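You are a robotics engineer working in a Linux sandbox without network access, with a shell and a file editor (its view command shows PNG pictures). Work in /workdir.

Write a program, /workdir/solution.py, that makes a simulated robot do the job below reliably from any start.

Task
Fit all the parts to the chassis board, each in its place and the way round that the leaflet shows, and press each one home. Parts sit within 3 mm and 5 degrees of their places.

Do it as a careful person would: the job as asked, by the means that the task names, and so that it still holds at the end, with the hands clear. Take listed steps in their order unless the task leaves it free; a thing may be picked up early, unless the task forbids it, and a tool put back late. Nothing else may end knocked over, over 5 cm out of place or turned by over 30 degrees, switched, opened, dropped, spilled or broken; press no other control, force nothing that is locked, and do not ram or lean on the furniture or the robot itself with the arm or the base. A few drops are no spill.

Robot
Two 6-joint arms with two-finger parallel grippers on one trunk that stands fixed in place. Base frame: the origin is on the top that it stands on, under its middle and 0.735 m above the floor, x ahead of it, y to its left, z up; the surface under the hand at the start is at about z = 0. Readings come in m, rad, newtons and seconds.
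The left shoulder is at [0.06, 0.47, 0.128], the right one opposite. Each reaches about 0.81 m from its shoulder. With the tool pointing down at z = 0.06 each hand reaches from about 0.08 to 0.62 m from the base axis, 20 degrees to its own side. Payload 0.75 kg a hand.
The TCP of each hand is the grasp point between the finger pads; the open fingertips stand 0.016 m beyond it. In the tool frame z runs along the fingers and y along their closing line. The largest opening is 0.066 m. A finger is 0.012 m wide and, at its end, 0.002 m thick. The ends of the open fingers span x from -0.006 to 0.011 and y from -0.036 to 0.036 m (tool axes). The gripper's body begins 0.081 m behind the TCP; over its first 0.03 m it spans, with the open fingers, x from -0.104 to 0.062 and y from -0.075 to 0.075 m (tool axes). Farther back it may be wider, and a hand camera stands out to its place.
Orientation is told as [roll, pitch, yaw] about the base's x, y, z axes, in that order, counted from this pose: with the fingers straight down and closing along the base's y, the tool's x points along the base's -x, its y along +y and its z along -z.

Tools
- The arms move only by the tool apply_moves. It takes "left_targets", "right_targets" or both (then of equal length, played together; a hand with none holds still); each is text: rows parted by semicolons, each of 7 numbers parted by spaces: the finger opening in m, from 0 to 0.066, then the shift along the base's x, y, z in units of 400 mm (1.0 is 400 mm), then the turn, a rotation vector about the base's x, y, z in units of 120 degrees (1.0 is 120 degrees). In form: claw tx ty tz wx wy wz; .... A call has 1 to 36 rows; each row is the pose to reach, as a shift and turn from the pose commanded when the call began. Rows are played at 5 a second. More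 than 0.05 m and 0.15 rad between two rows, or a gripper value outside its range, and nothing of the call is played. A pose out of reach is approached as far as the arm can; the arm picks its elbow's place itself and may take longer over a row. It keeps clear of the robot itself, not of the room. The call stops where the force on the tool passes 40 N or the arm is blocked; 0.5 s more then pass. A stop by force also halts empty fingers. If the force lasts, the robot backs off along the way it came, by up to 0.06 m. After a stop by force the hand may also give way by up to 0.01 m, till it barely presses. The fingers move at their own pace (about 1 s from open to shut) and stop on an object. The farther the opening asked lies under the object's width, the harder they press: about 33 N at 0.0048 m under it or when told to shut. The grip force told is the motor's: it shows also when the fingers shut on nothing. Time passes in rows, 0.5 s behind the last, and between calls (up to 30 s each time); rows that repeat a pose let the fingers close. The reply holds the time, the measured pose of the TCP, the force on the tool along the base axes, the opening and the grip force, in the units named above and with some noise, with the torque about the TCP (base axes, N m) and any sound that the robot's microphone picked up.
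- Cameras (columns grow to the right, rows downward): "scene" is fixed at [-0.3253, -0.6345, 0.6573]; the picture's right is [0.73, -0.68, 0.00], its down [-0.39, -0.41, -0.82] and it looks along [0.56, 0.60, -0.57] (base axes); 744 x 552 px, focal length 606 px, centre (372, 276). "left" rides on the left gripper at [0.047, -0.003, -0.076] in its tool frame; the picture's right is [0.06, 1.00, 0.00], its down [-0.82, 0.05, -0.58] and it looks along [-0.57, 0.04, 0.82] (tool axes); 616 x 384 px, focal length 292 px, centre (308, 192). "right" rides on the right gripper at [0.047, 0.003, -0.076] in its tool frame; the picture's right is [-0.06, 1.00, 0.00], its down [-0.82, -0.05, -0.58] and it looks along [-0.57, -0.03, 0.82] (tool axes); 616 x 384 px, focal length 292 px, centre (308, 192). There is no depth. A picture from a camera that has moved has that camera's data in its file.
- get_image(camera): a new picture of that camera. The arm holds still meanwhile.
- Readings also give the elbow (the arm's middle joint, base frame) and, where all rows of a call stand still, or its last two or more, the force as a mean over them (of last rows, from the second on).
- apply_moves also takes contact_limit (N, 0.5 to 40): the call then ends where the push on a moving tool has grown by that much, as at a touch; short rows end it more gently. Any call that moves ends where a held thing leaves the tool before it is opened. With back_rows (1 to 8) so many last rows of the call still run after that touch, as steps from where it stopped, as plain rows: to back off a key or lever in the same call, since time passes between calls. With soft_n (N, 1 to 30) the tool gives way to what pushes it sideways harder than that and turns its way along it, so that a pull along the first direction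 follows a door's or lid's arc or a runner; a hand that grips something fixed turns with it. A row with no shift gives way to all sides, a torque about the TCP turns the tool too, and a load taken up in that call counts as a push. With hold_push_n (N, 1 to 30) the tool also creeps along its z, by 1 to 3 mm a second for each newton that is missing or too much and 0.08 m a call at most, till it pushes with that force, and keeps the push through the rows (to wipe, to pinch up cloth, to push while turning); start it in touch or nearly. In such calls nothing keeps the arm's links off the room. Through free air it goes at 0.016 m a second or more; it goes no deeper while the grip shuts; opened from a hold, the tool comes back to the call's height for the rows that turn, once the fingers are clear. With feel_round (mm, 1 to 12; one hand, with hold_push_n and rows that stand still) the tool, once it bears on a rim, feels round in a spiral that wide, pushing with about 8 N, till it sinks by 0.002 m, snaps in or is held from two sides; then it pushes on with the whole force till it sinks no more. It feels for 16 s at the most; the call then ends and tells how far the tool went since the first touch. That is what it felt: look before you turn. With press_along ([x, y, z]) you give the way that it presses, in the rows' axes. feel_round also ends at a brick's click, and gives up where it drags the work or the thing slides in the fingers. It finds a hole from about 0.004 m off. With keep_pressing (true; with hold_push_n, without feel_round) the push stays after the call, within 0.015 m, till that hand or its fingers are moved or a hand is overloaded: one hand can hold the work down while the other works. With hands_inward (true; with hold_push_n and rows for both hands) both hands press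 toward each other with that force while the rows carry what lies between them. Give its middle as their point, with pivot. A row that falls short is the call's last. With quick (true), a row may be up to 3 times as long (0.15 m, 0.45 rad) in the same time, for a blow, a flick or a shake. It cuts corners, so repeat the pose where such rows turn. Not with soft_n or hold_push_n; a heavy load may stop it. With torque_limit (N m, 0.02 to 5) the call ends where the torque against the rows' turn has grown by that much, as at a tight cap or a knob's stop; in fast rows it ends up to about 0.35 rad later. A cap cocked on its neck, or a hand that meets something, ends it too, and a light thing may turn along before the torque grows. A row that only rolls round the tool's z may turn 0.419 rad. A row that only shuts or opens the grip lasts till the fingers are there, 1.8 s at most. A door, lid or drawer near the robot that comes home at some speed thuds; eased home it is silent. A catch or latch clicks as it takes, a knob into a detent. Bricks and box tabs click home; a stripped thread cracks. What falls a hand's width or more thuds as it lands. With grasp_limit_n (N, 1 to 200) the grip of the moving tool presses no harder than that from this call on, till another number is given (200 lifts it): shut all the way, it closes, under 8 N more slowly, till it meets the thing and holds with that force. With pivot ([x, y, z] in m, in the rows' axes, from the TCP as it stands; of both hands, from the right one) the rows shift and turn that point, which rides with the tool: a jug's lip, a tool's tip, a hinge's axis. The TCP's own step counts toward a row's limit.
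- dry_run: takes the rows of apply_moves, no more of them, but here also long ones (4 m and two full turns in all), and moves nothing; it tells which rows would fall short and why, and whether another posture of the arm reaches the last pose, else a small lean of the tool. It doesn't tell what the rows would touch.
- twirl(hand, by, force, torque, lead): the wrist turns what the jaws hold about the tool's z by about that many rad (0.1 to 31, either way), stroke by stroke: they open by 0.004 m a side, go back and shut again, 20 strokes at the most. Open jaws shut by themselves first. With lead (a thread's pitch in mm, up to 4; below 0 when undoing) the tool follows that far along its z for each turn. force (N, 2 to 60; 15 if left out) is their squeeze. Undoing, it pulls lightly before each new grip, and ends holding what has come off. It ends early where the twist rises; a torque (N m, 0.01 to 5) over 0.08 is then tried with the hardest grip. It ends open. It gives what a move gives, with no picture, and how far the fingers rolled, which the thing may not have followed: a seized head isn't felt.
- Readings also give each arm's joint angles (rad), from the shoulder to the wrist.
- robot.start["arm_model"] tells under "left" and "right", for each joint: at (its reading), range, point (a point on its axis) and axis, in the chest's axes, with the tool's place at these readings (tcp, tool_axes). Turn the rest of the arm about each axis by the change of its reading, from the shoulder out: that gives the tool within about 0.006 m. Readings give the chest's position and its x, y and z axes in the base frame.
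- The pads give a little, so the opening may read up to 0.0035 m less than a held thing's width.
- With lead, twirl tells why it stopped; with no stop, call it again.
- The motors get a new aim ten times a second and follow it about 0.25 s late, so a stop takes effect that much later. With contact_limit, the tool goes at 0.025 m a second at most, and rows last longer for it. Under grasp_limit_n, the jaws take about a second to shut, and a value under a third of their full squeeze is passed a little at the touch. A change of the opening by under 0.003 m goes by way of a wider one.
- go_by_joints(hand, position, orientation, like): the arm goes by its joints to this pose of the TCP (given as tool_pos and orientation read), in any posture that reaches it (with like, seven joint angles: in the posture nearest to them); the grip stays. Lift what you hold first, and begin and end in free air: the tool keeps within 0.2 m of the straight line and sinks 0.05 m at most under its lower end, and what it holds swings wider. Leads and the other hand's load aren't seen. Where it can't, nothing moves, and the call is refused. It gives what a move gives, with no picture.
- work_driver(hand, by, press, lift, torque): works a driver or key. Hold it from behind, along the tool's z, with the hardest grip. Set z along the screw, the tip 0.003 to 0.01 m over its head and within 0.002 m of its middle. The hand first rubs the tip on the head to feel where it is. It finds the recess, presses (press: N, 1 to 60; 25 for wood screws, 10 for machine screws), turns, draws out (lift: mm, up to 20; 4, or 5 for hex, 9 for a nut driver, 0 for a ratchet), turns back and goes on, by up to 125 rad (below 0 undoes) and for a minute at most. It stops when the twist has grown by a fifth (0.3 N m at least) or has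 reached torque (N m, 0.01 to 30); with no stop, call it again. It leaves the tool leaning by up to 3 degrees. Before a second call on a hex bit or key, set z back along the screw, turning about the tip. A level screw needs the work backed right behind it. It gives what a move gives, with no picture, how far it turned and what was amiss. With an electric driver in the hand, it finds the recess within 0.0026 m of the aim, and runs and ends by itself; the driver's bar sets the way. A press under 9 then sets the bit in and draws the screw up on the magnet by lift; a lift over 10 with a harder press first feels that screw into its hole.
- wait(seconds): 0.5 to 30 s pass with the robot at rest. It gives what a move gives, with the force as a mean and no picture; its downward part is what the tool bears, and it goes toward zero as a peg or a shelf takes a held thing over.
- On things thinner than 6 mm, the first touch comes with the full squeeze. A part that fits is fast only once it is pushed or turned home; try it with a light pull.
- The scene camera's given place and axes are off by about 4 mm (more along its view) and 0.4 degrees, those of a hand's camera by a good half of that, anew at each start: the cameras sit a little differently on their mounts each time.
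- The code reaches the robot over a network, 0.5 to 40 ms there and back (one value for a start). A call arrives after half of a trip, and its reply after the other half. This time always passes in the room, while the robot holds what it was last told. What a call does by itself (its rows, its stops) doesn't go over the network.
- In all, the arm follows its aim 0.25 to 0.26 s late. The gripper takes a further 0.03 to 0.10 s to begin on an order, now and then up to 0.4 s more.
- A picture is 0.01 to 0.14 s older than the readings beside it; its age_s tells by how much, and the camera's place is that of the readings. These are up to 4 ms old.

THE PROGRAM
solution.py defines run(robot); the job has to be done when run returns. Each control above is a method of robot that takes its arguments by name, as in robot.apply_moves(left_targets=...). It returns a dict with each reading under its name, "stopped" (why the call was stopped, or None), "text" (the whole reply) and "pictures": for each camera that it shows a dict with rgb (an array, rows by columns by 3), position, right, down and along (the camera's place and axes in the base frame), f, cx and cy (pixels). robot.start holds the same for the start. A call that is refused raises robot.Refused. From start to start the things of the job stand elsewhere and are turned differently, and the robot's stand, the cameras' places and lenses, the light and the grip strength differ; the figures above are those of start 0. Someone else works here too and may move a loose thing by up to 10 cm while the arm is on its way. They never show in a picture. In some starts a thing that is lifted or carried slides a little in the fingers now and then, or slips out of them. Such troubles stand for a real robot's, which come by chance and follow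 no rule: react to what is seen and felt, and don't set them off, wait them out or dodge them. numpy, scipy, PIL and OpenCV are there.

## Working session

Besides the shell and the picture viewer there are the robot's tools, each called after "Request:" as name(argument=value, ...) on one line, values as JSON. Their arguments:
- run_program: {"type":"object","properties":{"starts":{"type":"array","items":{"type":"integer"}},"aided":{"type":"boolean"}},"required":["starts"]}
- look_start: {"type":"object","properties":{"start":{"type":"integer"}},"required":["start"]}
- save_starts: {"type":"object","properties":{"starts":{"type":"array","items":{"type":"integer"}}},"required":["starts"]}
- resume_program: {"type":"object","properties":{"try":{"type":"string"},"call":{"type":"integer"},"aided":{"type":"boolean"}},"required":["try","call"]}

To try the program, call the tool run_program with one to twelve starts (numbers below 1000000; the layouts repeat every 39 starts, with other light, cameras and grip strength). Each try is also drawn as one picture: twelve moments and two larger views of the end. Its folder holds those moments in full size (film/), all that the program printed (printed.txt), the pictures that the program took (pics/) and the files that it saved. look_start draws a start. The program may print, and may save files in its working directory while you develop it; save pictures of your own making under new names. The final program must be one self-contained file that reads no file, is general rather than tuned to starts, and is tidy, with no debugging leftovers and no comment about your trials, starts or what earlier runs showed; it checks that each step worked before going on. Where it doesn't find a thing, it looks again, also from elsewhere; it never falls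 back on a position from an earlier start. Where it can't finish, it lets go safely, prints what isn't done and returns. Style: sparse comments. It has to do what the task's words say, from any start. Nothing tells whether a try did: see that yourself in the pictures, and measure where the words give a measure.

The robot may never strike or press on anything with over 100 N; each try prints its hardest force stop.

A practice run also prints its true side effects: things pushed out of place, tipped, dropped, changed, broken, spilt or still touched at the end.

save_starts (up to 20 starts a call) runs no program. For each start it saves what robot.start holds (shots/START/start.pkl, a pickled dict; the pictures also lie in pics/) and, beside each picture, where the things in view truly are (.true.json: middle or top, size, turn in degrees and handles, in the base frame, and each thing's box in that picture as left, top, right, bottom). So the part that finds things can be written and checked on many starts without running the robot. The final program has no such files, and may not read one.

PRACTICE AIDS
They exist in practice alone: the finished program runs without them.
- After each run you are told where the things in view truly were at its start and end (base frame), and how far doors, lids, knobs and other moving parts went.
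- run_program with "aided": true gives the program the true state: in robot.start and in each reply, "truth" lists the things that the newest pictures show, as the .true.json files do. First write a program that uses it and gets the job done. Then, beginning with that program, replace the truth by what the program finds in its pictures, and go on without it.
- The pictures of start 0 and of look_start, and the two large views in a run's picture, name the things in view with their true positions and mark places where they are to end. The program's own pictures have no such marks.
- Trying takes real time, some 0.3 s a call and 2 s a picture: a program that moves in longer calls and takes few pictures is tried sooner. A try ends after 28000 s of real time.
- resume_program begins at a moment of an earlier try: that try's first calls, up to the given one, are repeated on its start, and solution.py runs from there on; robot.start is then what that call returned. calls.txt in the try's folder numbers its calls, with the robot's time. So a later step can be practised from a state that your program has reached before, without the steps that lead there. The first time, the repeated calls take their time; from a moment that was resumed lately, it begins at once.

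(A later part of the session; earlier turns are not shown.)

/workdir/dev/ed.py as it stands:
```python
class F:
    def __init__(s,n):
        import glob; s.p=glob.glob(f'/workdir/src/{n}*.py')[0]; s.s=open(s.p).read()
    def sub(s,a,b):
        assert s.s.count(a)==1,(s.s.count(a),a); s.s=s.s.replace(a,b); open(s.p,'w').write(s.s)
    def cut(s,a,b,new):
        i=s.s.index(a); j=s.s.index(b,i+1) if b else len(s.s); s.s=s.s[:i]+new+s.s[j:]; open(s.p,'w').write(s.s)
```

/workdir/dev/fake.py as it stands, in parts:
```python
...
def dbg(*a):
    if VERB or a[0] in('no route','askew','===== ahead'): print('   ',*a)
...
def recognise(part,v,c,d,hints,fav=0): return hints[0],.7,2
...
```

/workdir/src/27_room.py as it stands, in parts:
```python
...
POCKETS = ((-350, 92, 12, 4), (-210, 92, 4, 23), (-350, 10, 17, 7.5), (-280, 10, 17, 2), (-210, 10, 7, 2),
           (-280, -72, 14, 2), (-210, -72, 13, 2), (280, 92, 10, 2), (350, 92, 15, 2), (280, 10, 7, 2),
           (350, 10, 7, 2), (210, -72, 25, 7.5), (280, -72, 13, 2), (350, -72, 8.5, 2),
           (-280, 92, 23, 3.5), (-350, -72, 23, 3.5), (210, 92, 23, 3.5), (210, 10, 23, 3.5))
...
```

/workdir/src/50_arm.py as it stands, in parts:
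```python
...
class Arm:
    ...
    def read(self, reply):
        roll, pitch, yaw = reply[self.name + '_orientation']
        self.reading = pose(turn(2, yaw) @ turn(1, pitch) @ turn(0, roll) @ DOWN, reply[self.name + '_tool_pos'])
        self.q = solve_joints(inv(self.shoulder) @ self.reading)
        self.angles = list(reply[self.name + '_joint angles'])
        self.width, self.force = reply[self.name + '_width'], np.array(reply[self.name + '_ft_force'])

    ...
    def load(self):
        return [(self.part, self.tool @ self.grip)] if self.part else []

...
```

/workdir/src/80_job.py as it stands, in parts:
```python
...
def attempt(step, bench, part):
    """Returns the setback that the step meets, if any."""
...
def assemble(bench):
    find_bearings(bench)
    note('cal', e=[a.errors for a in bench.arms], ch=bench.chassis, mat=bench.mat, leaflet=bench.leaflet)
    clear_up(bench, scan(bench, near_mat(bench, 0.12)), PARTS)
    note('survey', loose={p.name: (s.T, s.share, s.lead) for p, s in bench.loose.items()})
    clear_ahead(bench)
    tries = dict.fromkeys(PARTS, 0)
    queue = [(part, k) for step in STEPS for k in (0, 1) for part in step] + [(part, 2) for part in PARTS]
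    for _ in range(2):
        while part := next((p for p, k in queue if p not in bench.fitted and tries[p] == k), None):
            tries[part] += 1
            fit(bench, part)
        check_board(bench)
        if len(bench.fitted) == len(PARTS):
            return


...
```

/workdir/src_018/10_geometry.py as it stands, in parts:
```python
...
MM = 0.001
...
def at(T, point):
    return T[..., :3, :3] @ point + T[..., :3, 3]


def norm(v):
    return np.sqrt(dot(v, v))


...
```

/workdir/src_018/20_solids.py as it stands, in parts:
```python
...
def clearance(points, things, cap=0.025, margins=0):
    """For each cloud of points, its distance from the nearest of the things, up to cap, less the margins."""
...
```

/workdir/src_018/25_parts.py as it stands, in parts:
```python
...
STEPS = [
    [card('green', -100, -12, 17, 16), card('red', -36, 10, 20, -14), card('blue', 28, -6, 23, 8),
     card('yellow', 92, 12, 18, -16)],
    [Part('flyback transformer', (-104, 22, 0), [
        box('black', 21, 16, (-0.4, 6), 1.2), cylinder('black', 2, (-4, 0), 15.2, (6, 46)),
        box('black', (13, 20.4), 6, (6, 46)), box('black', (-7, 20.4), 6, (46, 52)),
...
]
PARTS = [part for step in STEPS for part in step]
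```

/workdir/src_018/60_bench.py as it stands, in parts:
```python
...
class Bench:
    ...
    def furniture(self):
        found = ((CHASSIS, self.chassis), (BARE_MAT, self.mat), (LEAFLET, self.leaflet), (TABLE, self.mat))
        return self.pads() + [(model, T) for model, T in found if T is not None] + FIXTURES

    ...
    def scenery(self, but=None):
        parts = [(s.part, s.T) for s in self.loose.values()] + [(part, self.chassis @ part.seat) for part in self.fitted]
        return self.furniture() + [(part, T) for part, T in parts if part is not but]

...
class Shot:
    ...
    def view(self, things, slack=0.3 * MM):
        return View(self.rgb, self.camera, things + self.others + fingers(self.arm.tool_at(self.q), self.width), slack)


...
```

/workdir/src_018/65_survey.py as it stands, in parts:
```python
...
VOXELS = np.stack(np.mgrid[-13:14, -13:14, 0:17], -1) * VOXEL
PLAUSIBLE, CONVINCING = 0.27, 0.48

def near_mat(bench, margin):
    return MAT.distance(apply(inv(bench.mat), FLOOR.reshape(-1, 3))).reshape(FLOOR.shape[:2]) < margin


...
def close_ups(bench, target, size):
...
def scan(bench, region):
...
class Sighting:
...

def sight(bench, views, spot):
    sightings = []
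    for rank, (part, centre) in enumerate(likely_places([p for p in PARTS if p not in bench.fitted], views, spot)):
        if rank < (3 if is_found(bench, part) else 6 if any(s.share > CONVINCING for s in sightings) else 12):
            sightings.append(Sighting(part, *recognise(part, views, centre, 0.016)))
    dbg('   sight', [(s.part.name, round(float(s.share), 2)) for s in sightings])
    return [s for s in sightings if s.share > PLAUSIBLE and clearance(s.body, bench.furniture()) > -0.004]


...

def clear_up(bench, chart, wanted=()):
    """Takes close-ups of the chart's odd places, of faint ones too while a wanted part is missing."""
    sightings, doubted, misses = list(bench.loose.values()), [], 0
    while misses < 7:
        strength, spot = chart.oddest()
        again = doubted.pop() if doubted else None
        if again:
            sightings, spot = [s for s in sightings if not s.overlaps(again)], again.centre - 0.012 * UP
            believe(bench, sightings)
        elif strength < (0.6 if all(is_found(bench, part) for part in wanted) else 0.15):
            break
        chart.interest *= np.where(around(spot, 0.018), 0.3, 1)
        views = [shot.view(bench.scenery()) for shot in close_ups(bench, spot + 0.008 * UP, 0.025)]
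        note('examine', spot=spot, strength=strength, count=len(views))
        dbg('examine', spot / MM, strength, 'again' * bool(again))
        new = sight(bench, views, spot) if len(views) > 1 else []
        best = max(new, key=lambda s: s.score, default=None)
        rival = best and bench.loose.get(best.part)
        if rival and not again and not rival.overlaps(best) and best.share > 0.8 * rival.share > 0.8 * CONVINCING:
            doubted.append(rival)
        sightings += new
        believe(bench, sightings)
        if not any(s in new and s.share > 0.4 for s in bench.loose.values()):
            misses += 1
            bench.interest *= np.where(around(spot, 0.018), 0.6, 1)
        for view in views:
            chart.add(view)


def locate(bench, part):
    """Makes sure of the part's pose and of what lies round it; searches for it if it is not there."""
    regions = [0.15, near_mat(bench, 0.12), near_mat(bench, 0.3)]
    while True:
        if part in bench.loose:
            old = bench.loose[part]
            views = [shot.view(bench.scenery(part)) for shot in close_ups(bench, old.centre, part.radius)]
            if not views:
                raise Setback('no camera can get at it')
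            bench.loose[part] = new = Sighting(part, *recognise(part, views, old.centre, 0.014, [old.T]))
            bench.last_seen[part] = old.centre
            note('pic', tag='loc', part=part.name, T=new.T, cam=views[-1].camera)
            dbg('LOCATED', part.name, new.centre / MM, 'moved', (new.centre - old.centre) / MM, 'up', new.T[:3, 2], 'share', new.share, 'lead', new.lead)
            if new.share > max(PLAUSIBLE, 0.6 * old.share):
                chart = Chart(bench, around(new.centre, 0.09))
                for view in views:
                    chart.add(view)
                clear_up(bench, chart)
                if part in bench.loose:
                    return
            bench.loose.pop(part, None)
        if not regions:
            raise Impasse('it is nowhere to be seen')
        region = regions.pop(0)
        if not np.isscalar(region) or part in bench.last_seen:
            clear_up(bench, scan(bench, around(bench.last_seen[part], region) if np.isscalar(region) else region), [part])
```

```bash
cd /workdir; cat src/50_arm.py; cat dev/mk5.py; cat dev/fake.py; cat dev/t28.py
```

```text
# ---------------------------------------------------------------- an arm

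OPEN, EMPTY = 0.066, 0.0003
ERROR_SPREAD = np.r_[[0.015] * 3, [0.04] * 3, [0.003] * 3, [0.008] * 3, 0.0012, 0.0012, 0.004, [0.003] * 3]
FRICTION = np.array([4.7, 11.7, 8.8, 2.5, 2.3, 6.4]) / 1000
LEAD = np.array([-FRICTION, FRICTION])
STIFFNESS = np.array([90, 215, 240, 50, 95, 15])
SOFTNESS = np.array([0, 2.45, 2.65, 9.5, 6, 5]) / 1000


def camera_pose(picture):
    u, _, v = np.linalg.svd(np.array([picture['right'], picture['down'], picture['along']]).T)
    return pose(u @ v, picture['position'])


def adjoint(T):
    R = T[:3, :3]
    return np.block([[R, np.cross(T[:3, 3], R.T).T], [0 * R, R]])


def fingers(tool, opening):
    return [(model, tool @ shift((0, side * opening / 2, 0))) for side, model in FINGERS.items()]


def hand(tool, opening):
    return fingers(tool, opening) + [(PALM, tool), (CAMERA_BODY, tool)]


@lru_cache(None)
def hand_points(spacing):
    """Points on the shut hand, densest at the fingertips, and the way each goes as it opens."""
    clouds = [(PALM.cloud(max(0.018, 2 * spacing)), 0), (CAMERA_BODY.cloud(2 * spacing), 0)]
    for side, model in FINGERS.items():
        for scale, low, high in ((0.6, -0.008, 1), (1, -0.04, -0.008), (1.6, -1, -0.04)):
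            points = model.cloud(scale * spacing)
            clouds.append((points[(points[:, 2] > low) & (points[:, 2] <= high)], side))
    return np.concatenate([c for c, _ in clouds]), np.concatenate([0 * c + (0, side / 2, 0) for c, side in clouds])


def hand_cloud(opening, spacing=0.012):
    points, ways = hand_points(spacing)
    return points + np.minimum(opening, OPEN)[..., None, None] * ways


class Arm:
    """Joint angles are those that the motors read; poses are true ones once the errors are known."""

    def __init__(self, name, start):
        self.name, self.side = name, 1 if name == 'left' else -1
        self.shoulder = shift((0.06, 0.47 * self.side, 0.128))
        self.errors, self.squint, self.snags = np.zeros(18), pose(), []
        self.read(start)
        self.mount_reading = inv(self.reading) @ camera_pose(start['pictures'][name])
        self.command = pose(DOWN, self.reading[:3, 3] + 0.0085 * UP)
        self.command_known, self.lead, self.slide_seen = False, LEAD, False
        self.opening, self.part, self.grip, self.trail = OPEN, None, None, self.q[None]

    def read(self, reply):
        roll, pitch, yaw = reply[self.name + '_orientation']
        self.reading = pose(turn(2, yaw) @ turn(1, pitch) @ turn(0, roll) @ DOWN, reply[self.name + '_tool_pos'])
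        self.q = solve_joints(inv(self.shoulder) @ self.reading)
        self.angles = list(reply[self.name + '_joint angles'])
        self.width, self.force = reply[self.name + '_width'], np.array(reply[self.name + '_ft_force'])

    def joints_of_picture(self, picture):
        return solve_joints(inv(self.shoulder) @ camera_pose(picture) @ inv(self.mount_reading))

    @property
    def base(self):
        return self.shoulder @ exp6(self.errors[6:12])

    @property
    def mount(self):
        return self.mount_reading @ exp6(self.errors[12:])

    @property
    def tool(self):
        return self.tool_at(self.q)

    @property
    def commanded_joints(self):
        return solve_joints(inv(self.shoulder) @ self.command)

    def tool_at(self, q):
        return self.base @ chain(q + self.errors[:6])[2]

    def joints_for(self, tool):
        return solve_joints(inv(self.base) @ tool) - self.errors[:6]

    def joints_to_look(self, eyes, directions, rolls):
        """What is looked at comes a little above the picture's middle, clear of the fingers."""
        return self.joints_for(pose(facing(directions, rolls) @ turn(0, -0.25), eyes) @ inv(self.mount))

    def command_for(self, q, heading):
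        """The joint command that leaves the arm at q, against its weight and its joints' friction."""
        return q - SOFTNESS * gravity_torque(q) + (self.lead * [1 - heading, 1 + heading]).mean(0)

    def strain(self, force, point):
        """How far the joints' commands must lie ahead of them to push with this force at this point."""
        axes, points, tool = chain(self.q + self.errors[:6])
        return np.cross(axes, at(tool, point) - points) @ force / STIFFNESS

    def links(self, q):
        axes, points, _ = chain(q + self.errors[:6])
        poses = []
        for a, b in ((points[..., 0, :], points[..., 2, :]), (points[..., 2, :], points[..., 4, :])):
            y, z = axes[..., 1, :], unit(b - a)
            poses.append(self.base @ pose(np.stack([np.cross(y, z), y, z], -1), a))
        return list(zip(LINKS, poses))

    def load(self):
        return [(self.part, self.tool @ self.grip)] if self.part else []

    def body(self):
        return hand(self.tool, self.width) + self.links(self.q)

    def leeway(self, q):
        """How much nearer to the robot's body the controller lets the hand come; it counts the fingers as wide open."""
        return clearance(apply(self.shoulder @ chain(q)[2], hand_cloud(OPEN)), FIXTURES) - 0.012

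    def room(self, q, things):
        """Clearance of hand, load and forearm in each of the postures."""
        cloud = hand_cloud(max(self.width, self.opening))
        if self.part:
            cloud = np.r_[cloud, apply(self.grip, self.part.cloud(0.008))]
        points = apply(self.tool_at(q), cloud)
        (upper, upper_pose), (fore, fore_pose) = self.links(q)
        own = clearance(apply(inv(upper_pose), points), [(upper, pose())])
        snags = [0.1 * norm((q - snag) * (1, 1, 1, 0.5, 0.5, 0.2)) for snag in self.snags]
        points = np.concatenate([points, apply(fore_pose, fore.cloud(0.04))], -2)
        return np.min([own, *snags, self.leeway(q) + 0.015, clearance(points, things)], 0)

    def route(self, goal, things, margin=0.02):
        """Postures from here to the goal with free straight ways between them, or None."""
        ends = np.array([self.q, goal])
        tools, tight = self.tool_at(ends), self.room(ends, things) - 0.002

        def free(postures):
            away = abs(postures[:, None] - ends).max(-1)
            return self.room(postures, things) >= np.minimum(margin, (tight + 0.04 * away).min(-1))

        def open_between(a, b):
            return free(np.linspace(a, b, int(abs(a - b) @ (25, 25, 25, 12, 12, 7)) + 3)).all()

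        if open_between(*ends):
            self.trail = np.r_[self.trail, ends][-12:]
            return ends
        rng = np.random.default_rng(0)
        lifts = [shift(d * UP) @ tools @ shift(-b * UP) for d in (0, 0.04, 0.1, 0.16) for b in (0, 0.04, 0.1) if d or b]
        strays = ends + rng.normal(size=(200, 2, 6)) * rng.uniform(0.03, 0.2, (200, 2, 1)) * (1, 1, 1, 2, 2, 3)
        strays = np.concatenate([q[free(q)][:20] for q in np.swapaxes(strays, 0, 1)])
        near = np.r_[self.joints_for(np.concatenate(lifts)), strays, self.trail]
        mixed = self.q + (goal - self.q) * rng.uniform(-0.3, 1.3, (150, 6)).clip(0, 1) + rng.normal(0, 0.25, (150, 6))
        nodes = np.r_[near, mixed - rng.random((150, 1)) * (0, 0.7, 0, 0, 0, 0)]
        nodes = np.r_[ends, nodes[(joint_room(nodes) > 0) & free(nodes)]]
        cost = norm((nodes[:, None] - nodes) * (1, 1, 1, 0.5, 0.5, 0.3)) + 0.1
        cost[0, 1], checked = np.inf, set()
        for _ in range(300):
            before, path = dijkstra(cost, indices=0, return_predecessors=True)[1], [1]
            while path[0] > 0:
                path.insert(0, before[path[0]])
            if path[0] < 0:
                break
            for i, j in zip(path, path[1:]):
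                if (i, j) not in checked and not open_between(nodes[i], nodes[j]):
                    cost[i, j] = np.inf
                    cost[:, j] += 0.1
                    cost[i] += 0.1
                    break
                checked.add((i, j))
            else:
                self.trail = np.r_[self.trail, nodes[path]][-12:]
                return nodes[path]
        return None


def calibrate(arms, sightings, chassis):
    """Fits the arms' errors and the chassis' place to sightings: (arm, q, chassis in camera, covariance)."""
    for rounds in range(8):
        A = np.diag(np.r_[ERROR_SPREAD, ERROR_SPREAD, 1, 1, 1] ** -2.0)
        b = -A @ np.r_[arms[0].errors, arms[1].errors, 0, 0, 0]
        for arm, q, seen, covariance in sightings:
            k, to_board = 18 * arms.index(arm), inv(chassis @ shift(PRINT.centre))
            axes, points, _ = chain(q + arm.errors[:6])
            camera = arm.tool_at(q) @ arm.mount
            J = np.zeros((6, 39))
            J[:, k:k + 6] = adjoint(to_board @ arm.base) @ np.c_[np.cross(points, axes), axes].T
            J[:, k + 6:k + 18] = np.c_[adjoint(to_board @ arm.base), adjoint(to_board @ camera)]
            J[:, 36:] = -adjoint(to_board @ chassis)[:, (0, 1, 5)]
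            error = -log6(about(-PRINT.centre, inv(chassis) @ camera @ seen))
            jitter = adjoint(to_board @ camera) * np.repeat([0.00015, 0.0006], 3)
            W = np.linalg.inv(covariance + jitter @ jitter.T)
            W /= 1 + (rounds > 1) * (error @ W @ error) / 20
            A, b = A + J.T @ W @ J, b + J.T @ W @ error
        step = np.linalg.solve(A, b)
        arms[0].errors, arms[1].errors = arms[0].errors + step[:18], arms[1].errors + step[18:36]
        chassis = chassis @ pose(turn(2, step[38]), (*step[36:38], 0))
    return chassis
# writes dev/x5.py: single parts with a stored calibration
exec(open('/workdir/dev/scenes.py').read())
D={}
for runs,names in ((('014_start14',),['blue capacitor']),(('014_start24','013_start24'),['brown capacitor']),(('014_start16','013_start16'),['delay line']),(('015_start4',),['mains choke']),(('013_start36',),['blue card','delay line'])):
    b=scene(runs[0]); s=int(runs[0].split('start')[1])
    for r in runs[1:]:
        for n in names: b.all[PART[n]]=scene(r).all[PART[n]]
    key=tuple(np.round(b.robot.start['left_tool_pos'],4).tolist())
    D[key]=dict(s=s,e=[a.errors.tolist() for a in b.arms],ch=b.chassis.tolist(),mat=b.mat.tolist(),leaflet=b.leaflet.tolist(),names=names,loose={p.name:x.T.tolist() for p,x in b.all.items() if x.share>.5})
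open('/workdir/dev/x5.py','w').write('\nCASES='+repr(D)+'''
TIME_ALLOWED=420
def assemble(b):
    c=CASES[min(CASES,key=lambda k:norm(np.array(k)-b.robot.start['left_tool_pos']))]; dbg('case',c['s']); P={p.name:p for p in PARTS}
    for a,e in zip(b.arms,c['e']): a.errors=np.array(e)
    b.chassis,b.mat,b.leaflet=(np.array(c[k]) for k in ('ch','mat','leaflet')); b.keep_out=[]
    b.loose={P[n]:Sighting(P[n],np.array(T),.6,1) for n,T in c['loose'].items()}
    if c['s']==4: return clear_ahead(b)
    for n in c['names']: fit(b,P[n])
''')
# kinematic dry run of the state machine with vision stubbed: fake.py START [names]
exec(open('/workdir/dev/replay.py').read())
ALL=pickle.load(open('/workdir/tmp/poses.pkl','rb')); ROOM=pickle.load(open('/workdir/tmp/room.pkl','rb')); CH=pickle.load(open('/workdir/tmp/chassis.pkl','rb'))
VERB=os.environ.get('V')
def dbg(*a):
    if VERB or a[0] in('no route','askew','===== ahead'): print('   ',*a)
class Robot:
    Refused=KeyError
    def __init__(s,n):
        s.start=pickle.load(open(f'/workdir/shots/{n}/start.pkl','rb')); s.b=Bench(s); s.t=0; s.pics=0
        s.cmd={a.name:a.reading for a in s.b.arms}; s.w={a.name:.066 for a in s.b.arms}; s.q={a.name:a.q for a in s.b.arms}; s.hold=0; s.n=0
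    def step(s,a):
        c=solve_joints(inv(a.shoulder)@s.cmd[a.name]); c=c+SOFTNESS*gravity_torque(c); s.q[a.name]=np.clip(s.q[a.name],c-FRICTION,c+FRICTION)
    def reply(s):
        r={'stopped':None,'t':s.t}
        for a in s.b.arms:
            T=a.shoulder@chain(s.q[a.name])[2]; n=a.name
            r.update({n+'_tool_pos':T[:3,3],n+'_orientation':Rotation.from_matrix(T[:3,:3]@DOWN).as_euler('xyz'),n+'_joint angles':[0]*7,n+'_width':s.w[n],n+'_ft_force':[0,0,0]})
            if a.part and norm((T@a.grip-s.b.chassis@a.part.seat)[:2,3])<.01 and (T@a.grip-s.b.chassis@a.part.seat)[2,3]<-.002: r['heard']='snap'
        return r
    def apply_moves(s,**kw):
        for a in s.b.arms:
            if a.name+'_targets' in kw:
                C=s.cmd[a.name]; qs=[]
                for row in kw[a.name+'_targets'].split(';'):
                    v=np.array(row.split(),float); N=pose(rotation(v[4:]*np.radians(120))@C[:3,:3],C[:3,3]+v[1:4]*.4)
                    assert norm((N-s.cmd[a.name])[:3,3])<=.05 and angle_between(N,s.cmd[a.name])<=.15
                    s.cmd[a.name]=N; s.step(a); s.t+=.2; qs.append(s.q[a.name])
                    if v[0]>0: s.w[a.name]=v[0]
                    elif not a.part: s.w[a.name]=s.hold
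                if joint_room(np.array(qs)).min()<-.04: print('    joint limit',np.array(qs)[joint_room(np.array(qs)).argmin()])
        s.t+=.5; return {**s.reply(),**({'heard':'snap'} if 'feel_round' in kw else {})}
    def wait(s,seconds): return s.reply()
    def go_by_joints(s,hand,position,orientation,like):
        s.cmd[hand]=pose(Rotation.from_euler('xyz',orientation).as_matrix()@DOWN,position); return s.reply()
    def get_image(s,camera):
        a=s.b.arms[camera=='right']; C=a.shoulder@chain(s.q[camera])[2]@a.mount_reading; s.pics+=1
        return {'pictures':{camera:dict(rgb=np.zeros((384,616,3),np.uint8),right=C[:3,0],down=C[:3,1],along=C[:3,2],position=C[:3,3])}}
def draw(*a): pass
def refine(m,T,*a): return T
def fit_edges(m,T,v,*a): return T,None,np.zeros((len(v),3))
def evidence(*a): return np.array([5.,8.])
def edge_support(*a): return .9,3000
def recognise(part,v,c,d,hints,fav=0): return hints[0],.7,2
def locate(b,part): S=close_ups(b,b.loose[part].centre,part.radius); dbg('far',[norm(x.camera[:3,3]-b.loose[part].centre).round(3) for x in S]); assert len(S)==3
_grasp=grasp
def grasp(b,arm,part,T,grip,width,*spare): b.robot.hold=width-.0008; b.robot.n+=1; _grasp(b,arm,part,T,grip,width,*spare)
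if __name__=='__main__':
    s=int(sys.argv[1]); r=Robot(s); b=r.b; b.chassis=CH[s]; b.mat=ROOM[s]; b.leaflet=b.mat@shift([0,.163,0]); b.keep_out=[]
    b.loose={p:Sighting(p,ALL[s][p.name],.6,1) for p in PARTS if p.name in ALL[s]}; out=[]
    if not sys.argv[2:]: t=time.time(); clear_ahead(b); print('ahead',time.time()-t,r.t)
    for p in [p for p in PARTS if p in b.loose]:
        if sys.argv[2:] and not any(a in p.name for a in sys.argv[2:]): continue
        t,t0,r.n=time.time(),r.t,0; fit(b,p); out.append('%s%s g%d %.0fs/%.0f'%(p.name[:9],'' if p in b.fitted else ' FAIL',r.n,r.t-t0,time.time()-t))
    check_board(b); stand_back(b); print(s,len(b.fitted),'; '.join(out),'| sim',round(r.t),'pics',r.pics)
__name__='x'
exec(open('/workdir/dev/t27.py').read()); exec(open('/workdir/dev/fake.py').read())
def dbg(*a):
    if a[0] in('no route','askew','pick','far'): print('      ',*a)
for s,name,base in ((2,'brown capacitor',turn(0,np.pi/2)),(34,'mains choke',turn(1,np.pi/2)),(32,'delay line',turn(0,np.pi/2)),(36,'delay line',turn(0,np.pi/2)))[1+2*int(sys.argv[1])::4]:
  tr=truth(s); d=shift((np.array(tr['green card']['centre'])-truth(14)['green card']['centre'])); p=PART[name]; t=tr[name]
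  for dy in (0,90,180,270):
    r=Robot(s); b=r.b; b.chassis=d@CH[14]; b.mat=d@ROOM[14]; b.leaflet=b.mat@shift([0,.163,0]); b.keep_out=[]; b.fitted=PARTS[:PARTS.index(p)]
    R=turn(2,np.radians(t['yaw']+dy))@base; b.loose={p:Sighting(p,pose(R,t['centre']-R@p.centre),.6,1)}
    print(s,name,dy); fit(b,p); print('   ->',p in b.fitted,r.n,flush=True)
```

```bash
cd /workdir; grep -n "long chip" runs/018_start69/dbg.txt | cut -c1-230 | head -30; echo; grep -n "brown cap" runs/018_start41/dbg.txt | cut -c1-220 | head -40; cat runs/018_start41/printed.txt | head -20
```

```text
23:[116]    sight [('silver heat sink', 0.29), ('brown capacitor', -0.11), ('thermistor', -0.01), ('short chip', 0.17), ('mains choke', 0.34), ('fuse carrier', 0.26), ('tuner', 0.14), ('long chip', 0.13), ('blue capacitor', -0.2),
25:[124]    sight [('brown capacitor', 0.79), ('thermistor', 0.35), ('short chip', 0.4), ('silver heat sink', 0.33), ('long chip', 0.31), ('mains choke', 0.2)]
27:[131]    sight [('long chip', 0.44), ('short chip', 0.54), ('flyback transformer', 0.62), ('yellow transformer', 0.34), ('mains choke', 0.45), ('fuse carrier', 0.33)]
29:[139]    sight [('delay line', 0.66), ('gold heat sink', 0.81), ('yellow transformer', 0.14), ('yellow card', 0.47), ('short chip', 0.18), ('long chip', 0.2)]
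31:[145]    sight [('green card', 0.64), ('short chip', 0.22), ('long chip', 0.24), ('fuse carrier', -0.08), ('mains choke', -0.23), ('yellow transformer', -0.35)]
39:[173]    sight [('mains choke', 0.66), ('short chip', 0.21), ('long chip', 0.23)]
45:[195]    sight [('silver heat sink', 0.3), ('thermistor', 0.2), ('tuner', 0.17), ('red card', -0.12), ('blue card', -0.02), ('short chip', 0.25), ('long chip', 0.21)]
49:[208]    sight [('thermistor', 0.69), ('fuse carrier', 0.17), ('short chip', 0.21), ('long chip', 0.22)]
51:[215]    sight [('silver heat sink', 0.37), ('mains choke', 0.25), ('fuse carrier', 0.1), ('short chip', 0.27), ('long chip', 0.33), ('tuner', 0.14), ('blue card', -0.14)]
55:[229]    sight [('gold heat sink', 0.54), ('fuse carrier', 0.18), ('short chip', 0.52), ('long chip', 0.17)]
57:[236]    sight [('fuse carrier', 0.16), ('thermistor', 0.45), ('short chip', 0.65), ('long chip', 0.33)]
59:[243]    sight [('short chip', 0.18), ('mains choke', 0.15), ('fuse carrier', 0.29), ('long chip', 0.24), ('silver heat sink', 0.2)]
61:[249]    sight [('short chip', 0.16), ('mains choke', 0.12), ('fuse carrier', -0.13), ('long chip', 0.2), ('silver heat sink', 0.22)]
63:[256]    sight [('short chip', 0.19), ('fuse carrier', 0.2), ('thermistor', -0.65), ('silver heat sink', 0.32), ('long chip', -0.22)]
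67:[270]    sight [('short chip', 0.26), ('long chip', 0.21), ('fuse carrier', 0.05), ('silver heat sink', -0.12)]
294:[913] ===== long chip
295:[922] LOCATED long chip [448.75 -65.82  17.3 ] moved [-3.44 10.   -5.43] up [-0.22 -0.    0.97] share 0.41 lead 0.02
302:[922] ===== long chip
303:[929] LOCATED long chip [449.18 -67.18  16.33] moved [ 0.44 -1.37 -0.97] up [-0.38  0.01  0.93] share 0.39 lead 0.04
321:[960]    sight [('mains choke', 0.67), ('short chip', 0.24), ('long chip', 0.21)]
426:[1279] ===== long chip
427:[1288] LOCATED long chip [449.   -65.73  16.87] moved [-0.19  1.45  0.54] up [-0.31 -0.    0.95] share 0.35 lead 0.0

20:[109]    sight [('thermistor', -0.07), ('silver heat sink', 0.13), ('fuse carrier', -0.55), ('relay', -0.31), ('mains choke', -0.33), ('short chip', -0.08), ('brown capacitor', -0.38), ('delay line', -0.43), ('blue ca
34:[161]    sight [('delay line', 0.82), ('fuse carrier', -0.55), ('thermistor', -0.59), ('mains choke', -0.55), ('brown capacitor', -0.38)]
38:[175]    sight [('brown capacitor', 0.79), ('mains choke', 0.11), ('short chip', 0.14), ('fuse carrier', 0.17), ('silver heat sink', 0.26)]
46:[203]    sight [('silver heat sink', 0.38), ('thermistor', 0.02), ('brown capacitor', -0.06), ('mains choke', -0.45)]
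301:[927]    sight [('thermistor', 0.68), ('short chip', 0.3), ('brown capacitor', 0.07)]
303:[934]    sight [('thermistor', 0.32), ('fuse carrier', 0.14), ('brown capacitor', -0.01), ('tuner', 0.45)]
377:[1139] ===== brown capacitor
378:[1147] LOCATED brown capacitor [177.05 478.96  10.14] moved [ 0.02 -0.13 -1.22] up [-0.1   0.99  0.03] share 0.76 lead 0.6
384:[1154] ===== brown capacitor
385:[1161] LOCATED brown capacitor [176.49 481.87  10.16] moved [-0.56  2.91  0.02] up [-0.11  0.99  0.02] share 0.8 lead 0.94
389:[1165] ===== brown capacitor
390:[1173] LOCATED brown capacitor [153.22 482.54   5.66] moved [-23.27   0.67  -4.51] up [0.6  0.19 0.78] share 0.06 lead 0.02
395:[1186]    sight [('brown capacitor', 0.82), ('thermistor', 0.41), ('short chip', 0.41)]
398:[1193]    sight [('brown capacitor', 0.8), ('thermistor', 0.37), ('short chip', 0.45)]
400:[1199]    sight [('brown capacitor', 0.78), ('thermistor', 0.42), ('short chip', 0.49)]
402:[1206]    sight [('thermistor', -0.67), ('fuse carrier', -0.58), ('relay', -0.63), ('brown capacitor', -0.46)]
405:[1212]    sight [('brown capacitor', 0.76), ('short chip', 0.52), ('thermistor', 0.48)]
428:[1264]    sight [('fuse carrier', 0.22), ('thermistor', 0.1), ('short chip', 0.02), ('brown capacitor', -0.01)]
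430:[1271]    sight [('thermistor', 0.08), ('brown capacitor', -0.16), ('short chip', 0.09)]
432:[1277]    sight [('fuse carrier', -0.07), ('short chip', 0.1), ('mains choke', -0.19), ('brown capacitor', -0.3)]
434:[1284]    sight [('fuse carrier', -0.09), ('short chip', 0.21), ('long chip', 0.15), ('brown capacitor', 0.16)]
436:[1292]    sight [('fuse carrier', -0.04), ('short chip', 0.16), ('mains choke', -0.04), ('brown capacitor', 0.19)]
438:[1300]    sight [('short chip', 0.35), ('long chip', 0.36), ('thermistor', 0.26), ('brown capacitor', 0.01)]
440:[1307]    sight [('mains choke', 0.12), ('brown capacitor', 0.14), ('thermistor', 0.37)]
475:[1386]    sight [('mains choke', 0.52), ('short chip', 0.37), ('fuse carrier', 0.17), ('brown capacitor', 0.0)]
477:[1393]    sight [('mains choke', 0.28), ('short chip', 0.23), ('fuse carrier', 0.23), ('brown capacitor', 0.31)]
479:[1401]    sight [('mains choke', 0.0), ('fuse carrier', -0.04), ('short chip', -0.03), ('brown capacitor', -0.18)]
481:[1408]    sight [('mains choke', -0.12), ('thermistor', -0.42), ('fuse carrier', -0.36), ('brown capacitor', -0.09)]
483:[1417]    sight [('short chip', 0.05), ('mains choke', 0.05), ('long chip', 0.07), ('brown capacitor', 0.0)]
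485:[1423]    sight [('brown capacitor', -0.01), ('mains choke', 0.12), ('short chip', 0.37)]
487:[1431]    sight [('fuse carrier', -0.03), ('short chip', 0.21), ('mains choke', 0.2), ('brown capacitor', 0.08)]
535:[1570] ===== brown capacitor
540:[1586]    sight [('brown capacitor', 0.83), ('thermistor', 0.3), ('short chip', 0.45)]
542:[1595]    sight [('brown capacitor', 0.77), ('short chip', 0.47), ('thermistor', 0.36)]
563:[1645]    sight [('thermistor', 0.39), ('mains choke', 0.1), ('brown capacitor', 0.17)]
565:[1653]    sight [('mains choke', 0.32), ('short chip', 0.43), ('fuse carrier', 0.29), ('brown capacitor', -0.29)]
567:[1660]    sight [('mains choke', 0.17), ('short chip', 0.37), ('fuse carrier', 0.16), ('brown capacitor', -0.32)]
569:[1667]    sight [('short chip', 0.39), ('thermistor', 0.23), ('brown capacitor', 0.04)]
571:[1674]    sight [('mains choke', 0.12), ('thermistor', -0.42), ('fuse carrier', -0.2), ('brown capacitor', -0.34)]
573:[1681]    sight [('thermistor', 0.32), ('short chip', 0.35), ('brown capacitor', 0.09)]
green card: it has slid in the fingers
yellow card: it has slid in the fingers
flyback transformer: it has slid in the fingers
yellow transformer: it slipped out of the fingers
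yellow transformer: it slipped out of the fingers
yellow transformer: the fingers did not get hold of it
yellow transformer: the fingers did not get hold of it
tuner: it has slid in the fingers
blue capacitor: it would not go home
brown capacitor: the fingers did not get hold of it
brown capacitor: it is no longer where it was
brown capacitor: it is nowhere to be seen
brown capacitor: it is nowhere to be seen
relay: it would not go home
The job takes too long.
Not fitted: brown capacitor, relay, thermistor, short chip
real 5100 in calls 4547, calls 1974 pics 666 sim 4218
```

```bash
cd /workdir; cat > /tmp/e.py <<'EOF'
exec(open('dev/ed.py').read())
f=F('65')
f.sub("PLAUSIBLE, CONVINCING = 0.27, 0.48","PLAUSIBLE, CONVINCING, CERTAIN = 0.27, 0.48, 0.6")
f.sub('''    return [s for s in sightings if s.share > PLAUSIBLE and clearance(s.body, bench.furniture()) > -0.004]
''','''    return [s for s in sightings if s.share > PLAUSIBLE and has_room(bench, s)]
''')
f.sub('''def sight(bench, views, spot):''','''def has_room(bench, sighting):
    return clearance(sighting.body, bench.furniture()) > -0.004


def sight(bench, views, spot):''')
f.sub('''def clear_up(bench, chart''','''def look_into_pockets(bench):
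    """A chip does not stand out where it lies in the dark pocket of its own size."""
    for part in CHIPS:
        x, y, _, _ = min(POCKETS, key=lambda pocket: norm(pocket[2:] - part.high[:2] / MM))
        centre = at(bench.mat, np.array((x, y, 25)) * MM)
        views = [shot.view(bench.scenery()) for shot in close_ups(bench, centre, part.radius)]
        seen = len(views) > 1 and Sighting(part, *recognise(part, views, centre, 0.006))
        dbg('pocket', part.name, seen and (seen.share, (seen.centre - centre) / MM, has_room(bench, seen)))
        if seen and seen.share > CONVINCING and has_room(bench, seen):
            bench.loose[part] = seen


def clear_up(bench, chart''')
f.sub('''def locate(bench, part):''','''def look_elsewhere(bench, part):
    """A sighting that has led to nothing may be of something else."""
    if part in bench.loose and bench.loose[part].share < CERTAIN:
        bench.loose[part] = Sighting(part, bench.loose[part].T, PLAUSIBLE, 0)
        clear_up(bench, scan(bench, near_mat(bench, 0.12)), [part])


def locate(bench, part):''')
F('25').sub('''PARTS = [part for step in STEPS for part in step]''','''PARTS = [part for step in STEPS for part in step]
CHIPS = [part for part in PARTS if 'chip' in part.name]''')
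f=F('80')
f.sub('''    clear_up(bench, scan(bench, near_mat(bench, 0.12)), PARTS)
''','''    look_into_pockets(bench)
    clear_up(bench, scan(bench, near_mat(bench, 0.12)), PARTS)
''')
f.sub('''            tries[part] += 1
''','''            if tries[part] == 1:
                attempt(look_elsewhere, bench, part)
            tries[part] += 1
''')
EOF
python3 /tmp/e.py
(time python3 dev/fake.py 0) 2>&1 | tail -12 &
(time python3 dev/fake.py 35) 2>&1 | tail -12; wait
```

```text
ahead 13.630726337432861 0
0 8 red card g1 59s/1; yellow ca g1 56s/1; silver he g2 97s/2; yellow tr g1 70s/2; blue capa g2 96s/3; long chip g1 63s/2; mains cho g2 108s/3; relay g2 105s/3 | sim 672 pics 108

real	0m31.898s
user	0m31.198s
sys	0m0.294s
ahead 31.437727689743042 0
35 16 green car g1 59s/1; red card g1 68s/1; blue card g1 67s/2; yellow ca g1 66s/1; flyback t g2 112s/1; silver he g1 62s/1; yellow tr g1 65s/2; gold heat g2 103s/2; tuner g2 95s/3; blue capa g2 90s/3; brown cap g2 91s/2; delay lin g1 67s/2; long chip g1 59s/2; mains cho g2 92s/2; fuse carr g1 57s/1; short chi g1 68s/1 | sim 1241 pics 200

real	1m0.973s
user	0m59.903s
sys	0m0.421s
```

```bash
cd /workdir; cat src/35_search.py | sed -n 95,175p; cat dev/scenes.py; cat dev/t27.py | head -20
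```

```text
def evidence(part, T, view):
    """How well the view bears the pose out, and the most that it could."""
    point, _, offset, strength, length, _ = view.find_edges(part, T, 1.5)
    M = inv(view.camera) @ T
    length = length * apply(M, point)[:, 2] / FOCAL
    face, area, material = part.visible_faces(inv(M)[:3, 3])
    local = apply(M, face)
    area = area * view.sees(local)
    tints, background = sample(view.tints, pixels(local)), sample(view.background, pixels(local))
    faces = sum(area[material == m] @ colour_vote(tints, background, m)[material == m] for m in np.unique(material))
    edges = length @ (strength * np.exp(-0.5 * (offset / 1.2) ** 2) - 0.25)
    return np.array([merit(part, edges, faces), merit(part, 0.75 * length.sum(), area.sum())])


def pose_gap(part, A, B):
    twins = (B, B @ HALF_TURN) if part.symmetric else (B,)
    turned = np.min([angle_between(A, twin) for twin in twins], 0)
    return norm(at(A, part.centre) - at(B, part.centre)) / part.radius + turned


def distinct_poses(part, poses, scores, count, gap):
    chosen, scores = [], np.array(scores, float)
    while len(chosen) < count and scores.max() > -np.inf:
        chosen.append(scores.argmax())
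        scores[pose_gap(part, poses, poses[chosen[-1]]) < gap] = -np.inf
    return chosen


def descend(part, crops, poses, levels, count):
    R, centre = poses[:, :3, :3], at(poses, part.centre)
    damping = np.diag([1, 1, 1] + [0.2 * part.radius ** 2] * 3) * 0.01 * count
    for level in levels:
        _, H, g = map(sum, zip(*[crop.look_up(R, centre, count, level) for crop in crops]))
        step = 1.4 * np.linalg.solve(H + damping, g)[..., 0]
        R, centre = rotation(step[:, 3:]) @ R, centre + step[:, :3]
    return pose(R, centre - R @ part.centre), sum(crop.look_up(R, centre, count, 0)[0] for crop in crops)


def rough_poses(part, views, centre, doubt, count=8):
    crops = [Crop(view, part, centre, part.radius + doubt) for view in views]
    attitudes = ATTITUDES[np.arange(len(ATTITUDES)) % 16 < (8 if part.symmetric else 16)]
    poses, scores = descend(part, crops, pose(attitudes, centre - attitudes @ part.centre), (0, 0, 1, 1), 24)
    poses, scores = descend(part, crops, poses[distinct_poses(part, poses, scores, 160, 0.2)], (1, 1, 2, 2), 48)
    best = poses[distinct_poses(part, poses, scores, 30, 0.25)]
    spins = np.r_[about(part.body_centre, pose(QUARTER_TURNS)), pose(turn(2, np.arange(0.4, 6, 0.4)))]
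    poses = np.r_[best, (best[:3, None] @ spins).reshape(-1, 4, 4)]
    poses, scores = descend(part, crops, poses, (1, 2, 2, 2), 96)
    chosen = distinct_poses(part, poses, scores, count, 0.3)
    return poses[chosen], scores[chosen] / len(views)


def assess(part, T, views, reaches):
    """Refines a pose; returns it with the evidence for it and the most that there could be."""
    T, _, shifts = fit_edges(part, T, views, reaches, spread(0.01, 0.3))
    return T, *np.mean([evidence(part, T, view.nudged(offset)) for view, offset in zip(views, shifts)], 0)


@lru_cache(None)
def lookalikes(part):
    """Turns that leave the bulk of the part in place."""
    spins = pose(turn(2, np.arange(6) * np.pi / 3))
    turns = about(part.body_centre, np.r_[pose(QUARTER_TURNS), spins, spins @ pose(turn(0, np.pi))])
    misfit = np.array([np.percentile(part.distance(apply(T, part.faces[0])), 80) for T in turns])
    return np.array([turns[k] for k in distinct_poses(part, turns, -misfit, 99, 0.6) if misfit[k] < 1.5 * MM])


def recognise(part, views, centre, doubt, hints=(), favour=lambda T: 0):
    """The part's likeliest pose, the share of the evidence that it has and its lead over other poses."""
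    fits, scores, tried = [], [], []
    starts, reaches = (*rough_poses(part, views, centre, doubt, 5)[0], *hints), (3, 2, 1.5, 1)
    for _ in range(3):
        for start in starts:
            fits.append(assess(part, start, views, reaches))
            scores.append(fits[-1][1] + favour(fits[-1][0]))
        best, *rivals = distinct_poses(part, np.array([fit[0] for fit in fits]), scores, 2, 0.5)
        T, found, most = fits[best]
        if any(pose_gap(part, T, old) < 0.05 for old in tried):
            break
        tried.append(T)
        starts, reaches = T @ lookalikes(part), (2, 1.5, 1)
    return T, found / (most + 0.1), scores[best] - max([scores[k] for k in rivals], default=0)
exec(open('/workdir/dev/replay.py').read())
def scene(run):
    """bench with surveyed parts"""
    s=int(run.split('start')[1]); b=Bench(Fake(pickle.load(open(f'/workdir/shots/{s%39}/start.pkl','rb')))); b.keep_out=[]
    if run.startswith('008'):
        b.chassis=pickle.load(open('/workdir/tmp/chassis.pkl','rb'))[s]; b.mat=pickle.load(open('/workdir/tmp/room.pkl','rb'))[s]; b.leaflet=b.mat@shift([0,.163,0])
        b.all={PART[k]:Sighting(PART[k],T,.6,1) for k,T in pickle.load(open('/workdir/tmp/poses.pkl','rb'))[s].items()}; return b
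    b.all={}
    for n,k,d in pickle.load(open(f'/workdir/tmp/slim_{run}.pkl','rb'))[1]:
        if k=='cal':
            for a,x in zip(b.arms,d['e']): a.errors=x
            b.chassis,b.mat,b.leaflet=d['ch'],d['mat'],d['leaflet']
        if k=='survey': b.all={PART[p]:Sighting(PART[p],*v) for p,v in d['loose'].items()}; got=set()
        if k=='pic' and d['tag']=='loc' and (PART[d['part']] not in b.all or d['part']=='mains choke'): b.all[PART[d['part']]]=Sighting(PART[d['part']],d['T'],.6,1)
    return b
def stage(b,part):
    i=PARTS.index(part); b.fitted=PARTS[:i]; b.loose={p:s for p,s in b.all.items() if p in PARTS[i:]}
# synthetic check: can each part of each layout be picked (truth poses, all resting orientations that match)?
exec(open('/workdir/dev/replay.py').read())
import json
def dbg(*a): pass
NAMES={'green module card':'green card','red module card':'red card','blue module card':'blue card','yellow module card':'yellow card','tuner can':'tuner','large blue capacitor':'blue capacitor','small brown capacitor':'brown capacitor','blue relay':'relay','white thermistor':'thermistor'}
def truth(s):
    seen={}
    for f in glob.glob(f'/workdir/shots/{s}/pics/*.true.json'):
        for t in json.load(open(f))['things']: seen[NAMES.get(t['name'],t['name'])]=t
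    return seen
if __name__=='__main__':
  for s in range(39):
    for n,t in truth(s).items():
        m=t['centre']; r=min(np.hypot(m[0]-.06,m[1]-y) for y in (.47,-.47))
        if r<.17 and n in PART: print(s,n,m,t['size'],t['yaw'],t['tilt'],t['foot_top_z'],round(r,3))
  print([len([n for n in truth(s) if n in PART]) for s in range(39)]); print(truth(2).keys())
```

```bash
cd /workdir; sed -i 's/\[1+2\*int(sys.argv\[1\])::4\]/[int(sys.argv[1])::2]/' dev/t28.py; (timeout 400 python3 dev/t28.py 0 > tmp/a0.txt 2>&1) & timeout 400 python3 dev/t28.py 1 > tmp/a1.txt 2>&1; wait; grep -v "far" tmp/a0.txt tmp/a1.txt -h | cut -c1-170 | head -90
```

```text
2 brown capacitor 0
       pick left 6.883319650372634 pad [-0.536  8.928 14.05 ] spare 14.0
   -> True 2
2 brown capacitor 90
       pick left 4.967350711599362 pad [-0.    -0.268  9.586] spare 14.0
   -> True 2
2 brown capacitor 180
       pick left 7.7214191148171505 pad [-1.33   7.696 14.05 ] spare 14.0
   -> True 2
2 brown capacitor 270
       pick left 8.455298944610147 pad [ 0.     1.196 23.978] spare 14.0
   -> True 3
32 delay line 0
       pick left 7.123697384266705 pad [ 0.     3.536 20.124] spare 14.0
   -> True 3
32 delay line 90
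       pick left 5.33545693275368 pad [-0.069  4.123 14.   ] spare 14.0
   -> True 2
32 delay line 180
       pick left 4.471286158416764 pad [ 0.     3.157 14.189] spare 14.0
   -> True 2
32 delay line 270
       pick left 5.335456932753681 pad [ 0.069  4.123 14.   ] spare 14.0
   -> True 2
34 mains choke 0
       pick None 40 pad None spare None
       askew 1 2.775784827787435 [ 0.047 -0.079 -0.347] 27.12166936572354 15.993403270840645 [-0.302 -0.132 -0.944]
   -> True 3
34 mains choke 90
       pick None 40 pad None spare None
       askew 1 7.4827113190877625 [ 0.061 -0.097 -0.442] 30.619458573088053 26.799999999999997 [-0.322 -0.121 -0.939]
   -> True 2
34 mains choke 180
       pick None 40 pad None spare None
       askew 1 9.467286924255136 [-0.166 -0.036  0.437] 27.8067055252591 26.799999999999997 [-0.281  0.117 -0.952]
   -> True 2
34 mains choke 270
       pick None 40 pad None spare None
       askew 1 3.1371407487790934 [-0.072 -0.088  0.449] 29.06366507732202 15.993403270840645 [-0.255  0.219 -0.942]
   -> True 3
36 delay line 0
       pick None 40 pad None spare None
       askew 0 5.171057484726266 [0.019 0.145 0.268] 40.249522032384775 28.00000086426735 [-0.165  0.337 -0.927]
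   -> True 2
36 delay line 90
       pick None 40 pad None spare None
       askew 0 8.56726446165782 [-0.253 -0.15  -0.237] 46.25833539396002 28.00000086426735 [-0.59  -0.098 -0.801]
   -> True 2
36 delay line 180
       pick None 40 pad None spare None
       askew 0 5.967653599817153 [ 0.143  0.128 -0.295] 42.27606263536338 34.00000184774399 [-0.373 -0.09  -0.924]
   -> True 3
36 delay line 270
       pick None 40 pad None spare None
       askew 0 inf [ 0.152 -0.128 -0.765] 46.97390000086192 34.00000184774399 [-0.5    0.455 -0.737]
delay line: no hand can get at it
   -> False 0
```

Request:
save_starts(starts=[41,64,69,73,75])

```text
shots/41: start.pkl, pics/000_scene.true.json, pics/000_right.true.json, pics/000_left.true.json
shots/64: start.pkl, pics/000_scene.true.json, pics/000_right.true.json, pics/000_left.true.json
shots/69: start.pkl, pics/000_scene.true.json, pics/000_right.true.json, pics/000_left.true.json
shots/73: start.pkl, pics/000_scene.true.json, pics/000_right.true.json, pics/000_left.true.json
shots/75: start.pkl, pics/000_scene.true.json, pics/000_right.true.json, pics/000_left.true.json
```

```bash
cd /workdir; python3 - <<'EOF'
import pickle
for s in (41,64,69,73,75):
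    print(s,[pickle.load(open(f'shots/{k}/start.pkl','rb'))['left_tool_pos'] for k in (s,s%39)])
EOF
cat dev/wrap.py; cat dev/cap.py; ls shots
```

```text
41 [[0.3145, 0.1605, 0.227], [0.3152, 0.1587, 0.2271]]
64 [[0.3527, 0.2245, 0.2288], [0.3089, 0.1715, 0.2289]]
69 [[0.3104, 0.1696, 0.2527], [0.305, 0.1795, 0.2941]]
73 [[0.3342, 0.1129, 0.2264], [0.3414, 0.0883, 0.2263]]
75 [[0.2933, 0.1985, 0.2932], [0.3382, 0.2459, 0.2651]]


import pickle, time, traceback, sys
np.set_printoptions(precision=2, suppress=True, linewidth=200)
LOG = []; T0 = time.time()
def note(kind, **kw): LOG.append(('note', kind, kw))
def ncall(): return sum(e[0] != 'note' for e in LOG) - 1
DBG = open('dbg.txt', 'w')
def dbg(*a): print('[%d]' % ncall(), *[round(float(x), 2) if isinstance(x, float) else x for x in a], file=DBG, flush=True)
class Rec:
    def __init__(s, r): s.r = r; s.start = r.start; s.Refused = r.Refused; LOG.append(('start', {}, s.pack(r.start))); s.spent = 0
    def pack(s, rep):
        rep = dict(rep); rep['pictures'] = {k: {**p, 'rgb': cv2.imencode('.webp', np.asarray(p['rgb']), [cv2.IMWRITE_WEBP_QUALITY, 101])[1] if 0 else cv2.imencode('.png', np.asarray(p['rgb']))[1]} for k, p in rep.get('pictures', {}).items()}; return rep
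    def __getattr__(s, n):
        def f(**kw):
            assert time.time() - T0 < TIME_ALLOWED * 1.7 + 120, 'real time is up'
            t = time.time(); rep = getattr(s.r, n)(**kw); s.spent += time.time() - t; LOG.append((n, kw, s.pack(rep))); s.last = rep
            odd = {k: v for k, v in rep.items() if not k.startswith(('left_', 'right_', 'chest', 'left joints', 'right joints', 'stops so', 'stopped in')) and k not in ('text', 'truth', 'pictures', 't') and v}
            if odd: dbg('   reply', odd)
            return rep
        return f
_run = run
def run(robot):
    t = time.time(); r = Rec(robot)
    try: _run(r)
    except Exception: traceback.print_exc(file=sys.stdout)
    finally:
        pickle.dump(LOG, open('log.pkl', 'wb'))
        print('real %.0f in calls %.0f, calls %d pics %d sim %.0f' % (time.time() - t, r.spent, ncall(), sum(e[0] == 'get_image' for e in LOG), max(e[2].get('t', 0) for e in LOG)))

TIME_ALLOWED = 4200
0
1
10
11
12
13
14
15
16
17
18
19
2
20
21
22
23
24
25
26
27
28
29
3
30
31
32
33
34
35
36
37
38
39
4
41
5
6
64
69
7
73
75
8
9
```

Request:
save_starts(starts=[52,53,55])

```text
shots/52: start.pkl, pics/000_scene.true.json, pics/000_right.true.json, pics/000_left.true.json
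shots/53: start.pkl, pics/000_scene.true.json, pics/000_right.true.json, pics/000_left.true.json
shots/55: start.pkl, pics/000_scene.true.json, pics/000_right.true.json, pics/000_left.true.json
```

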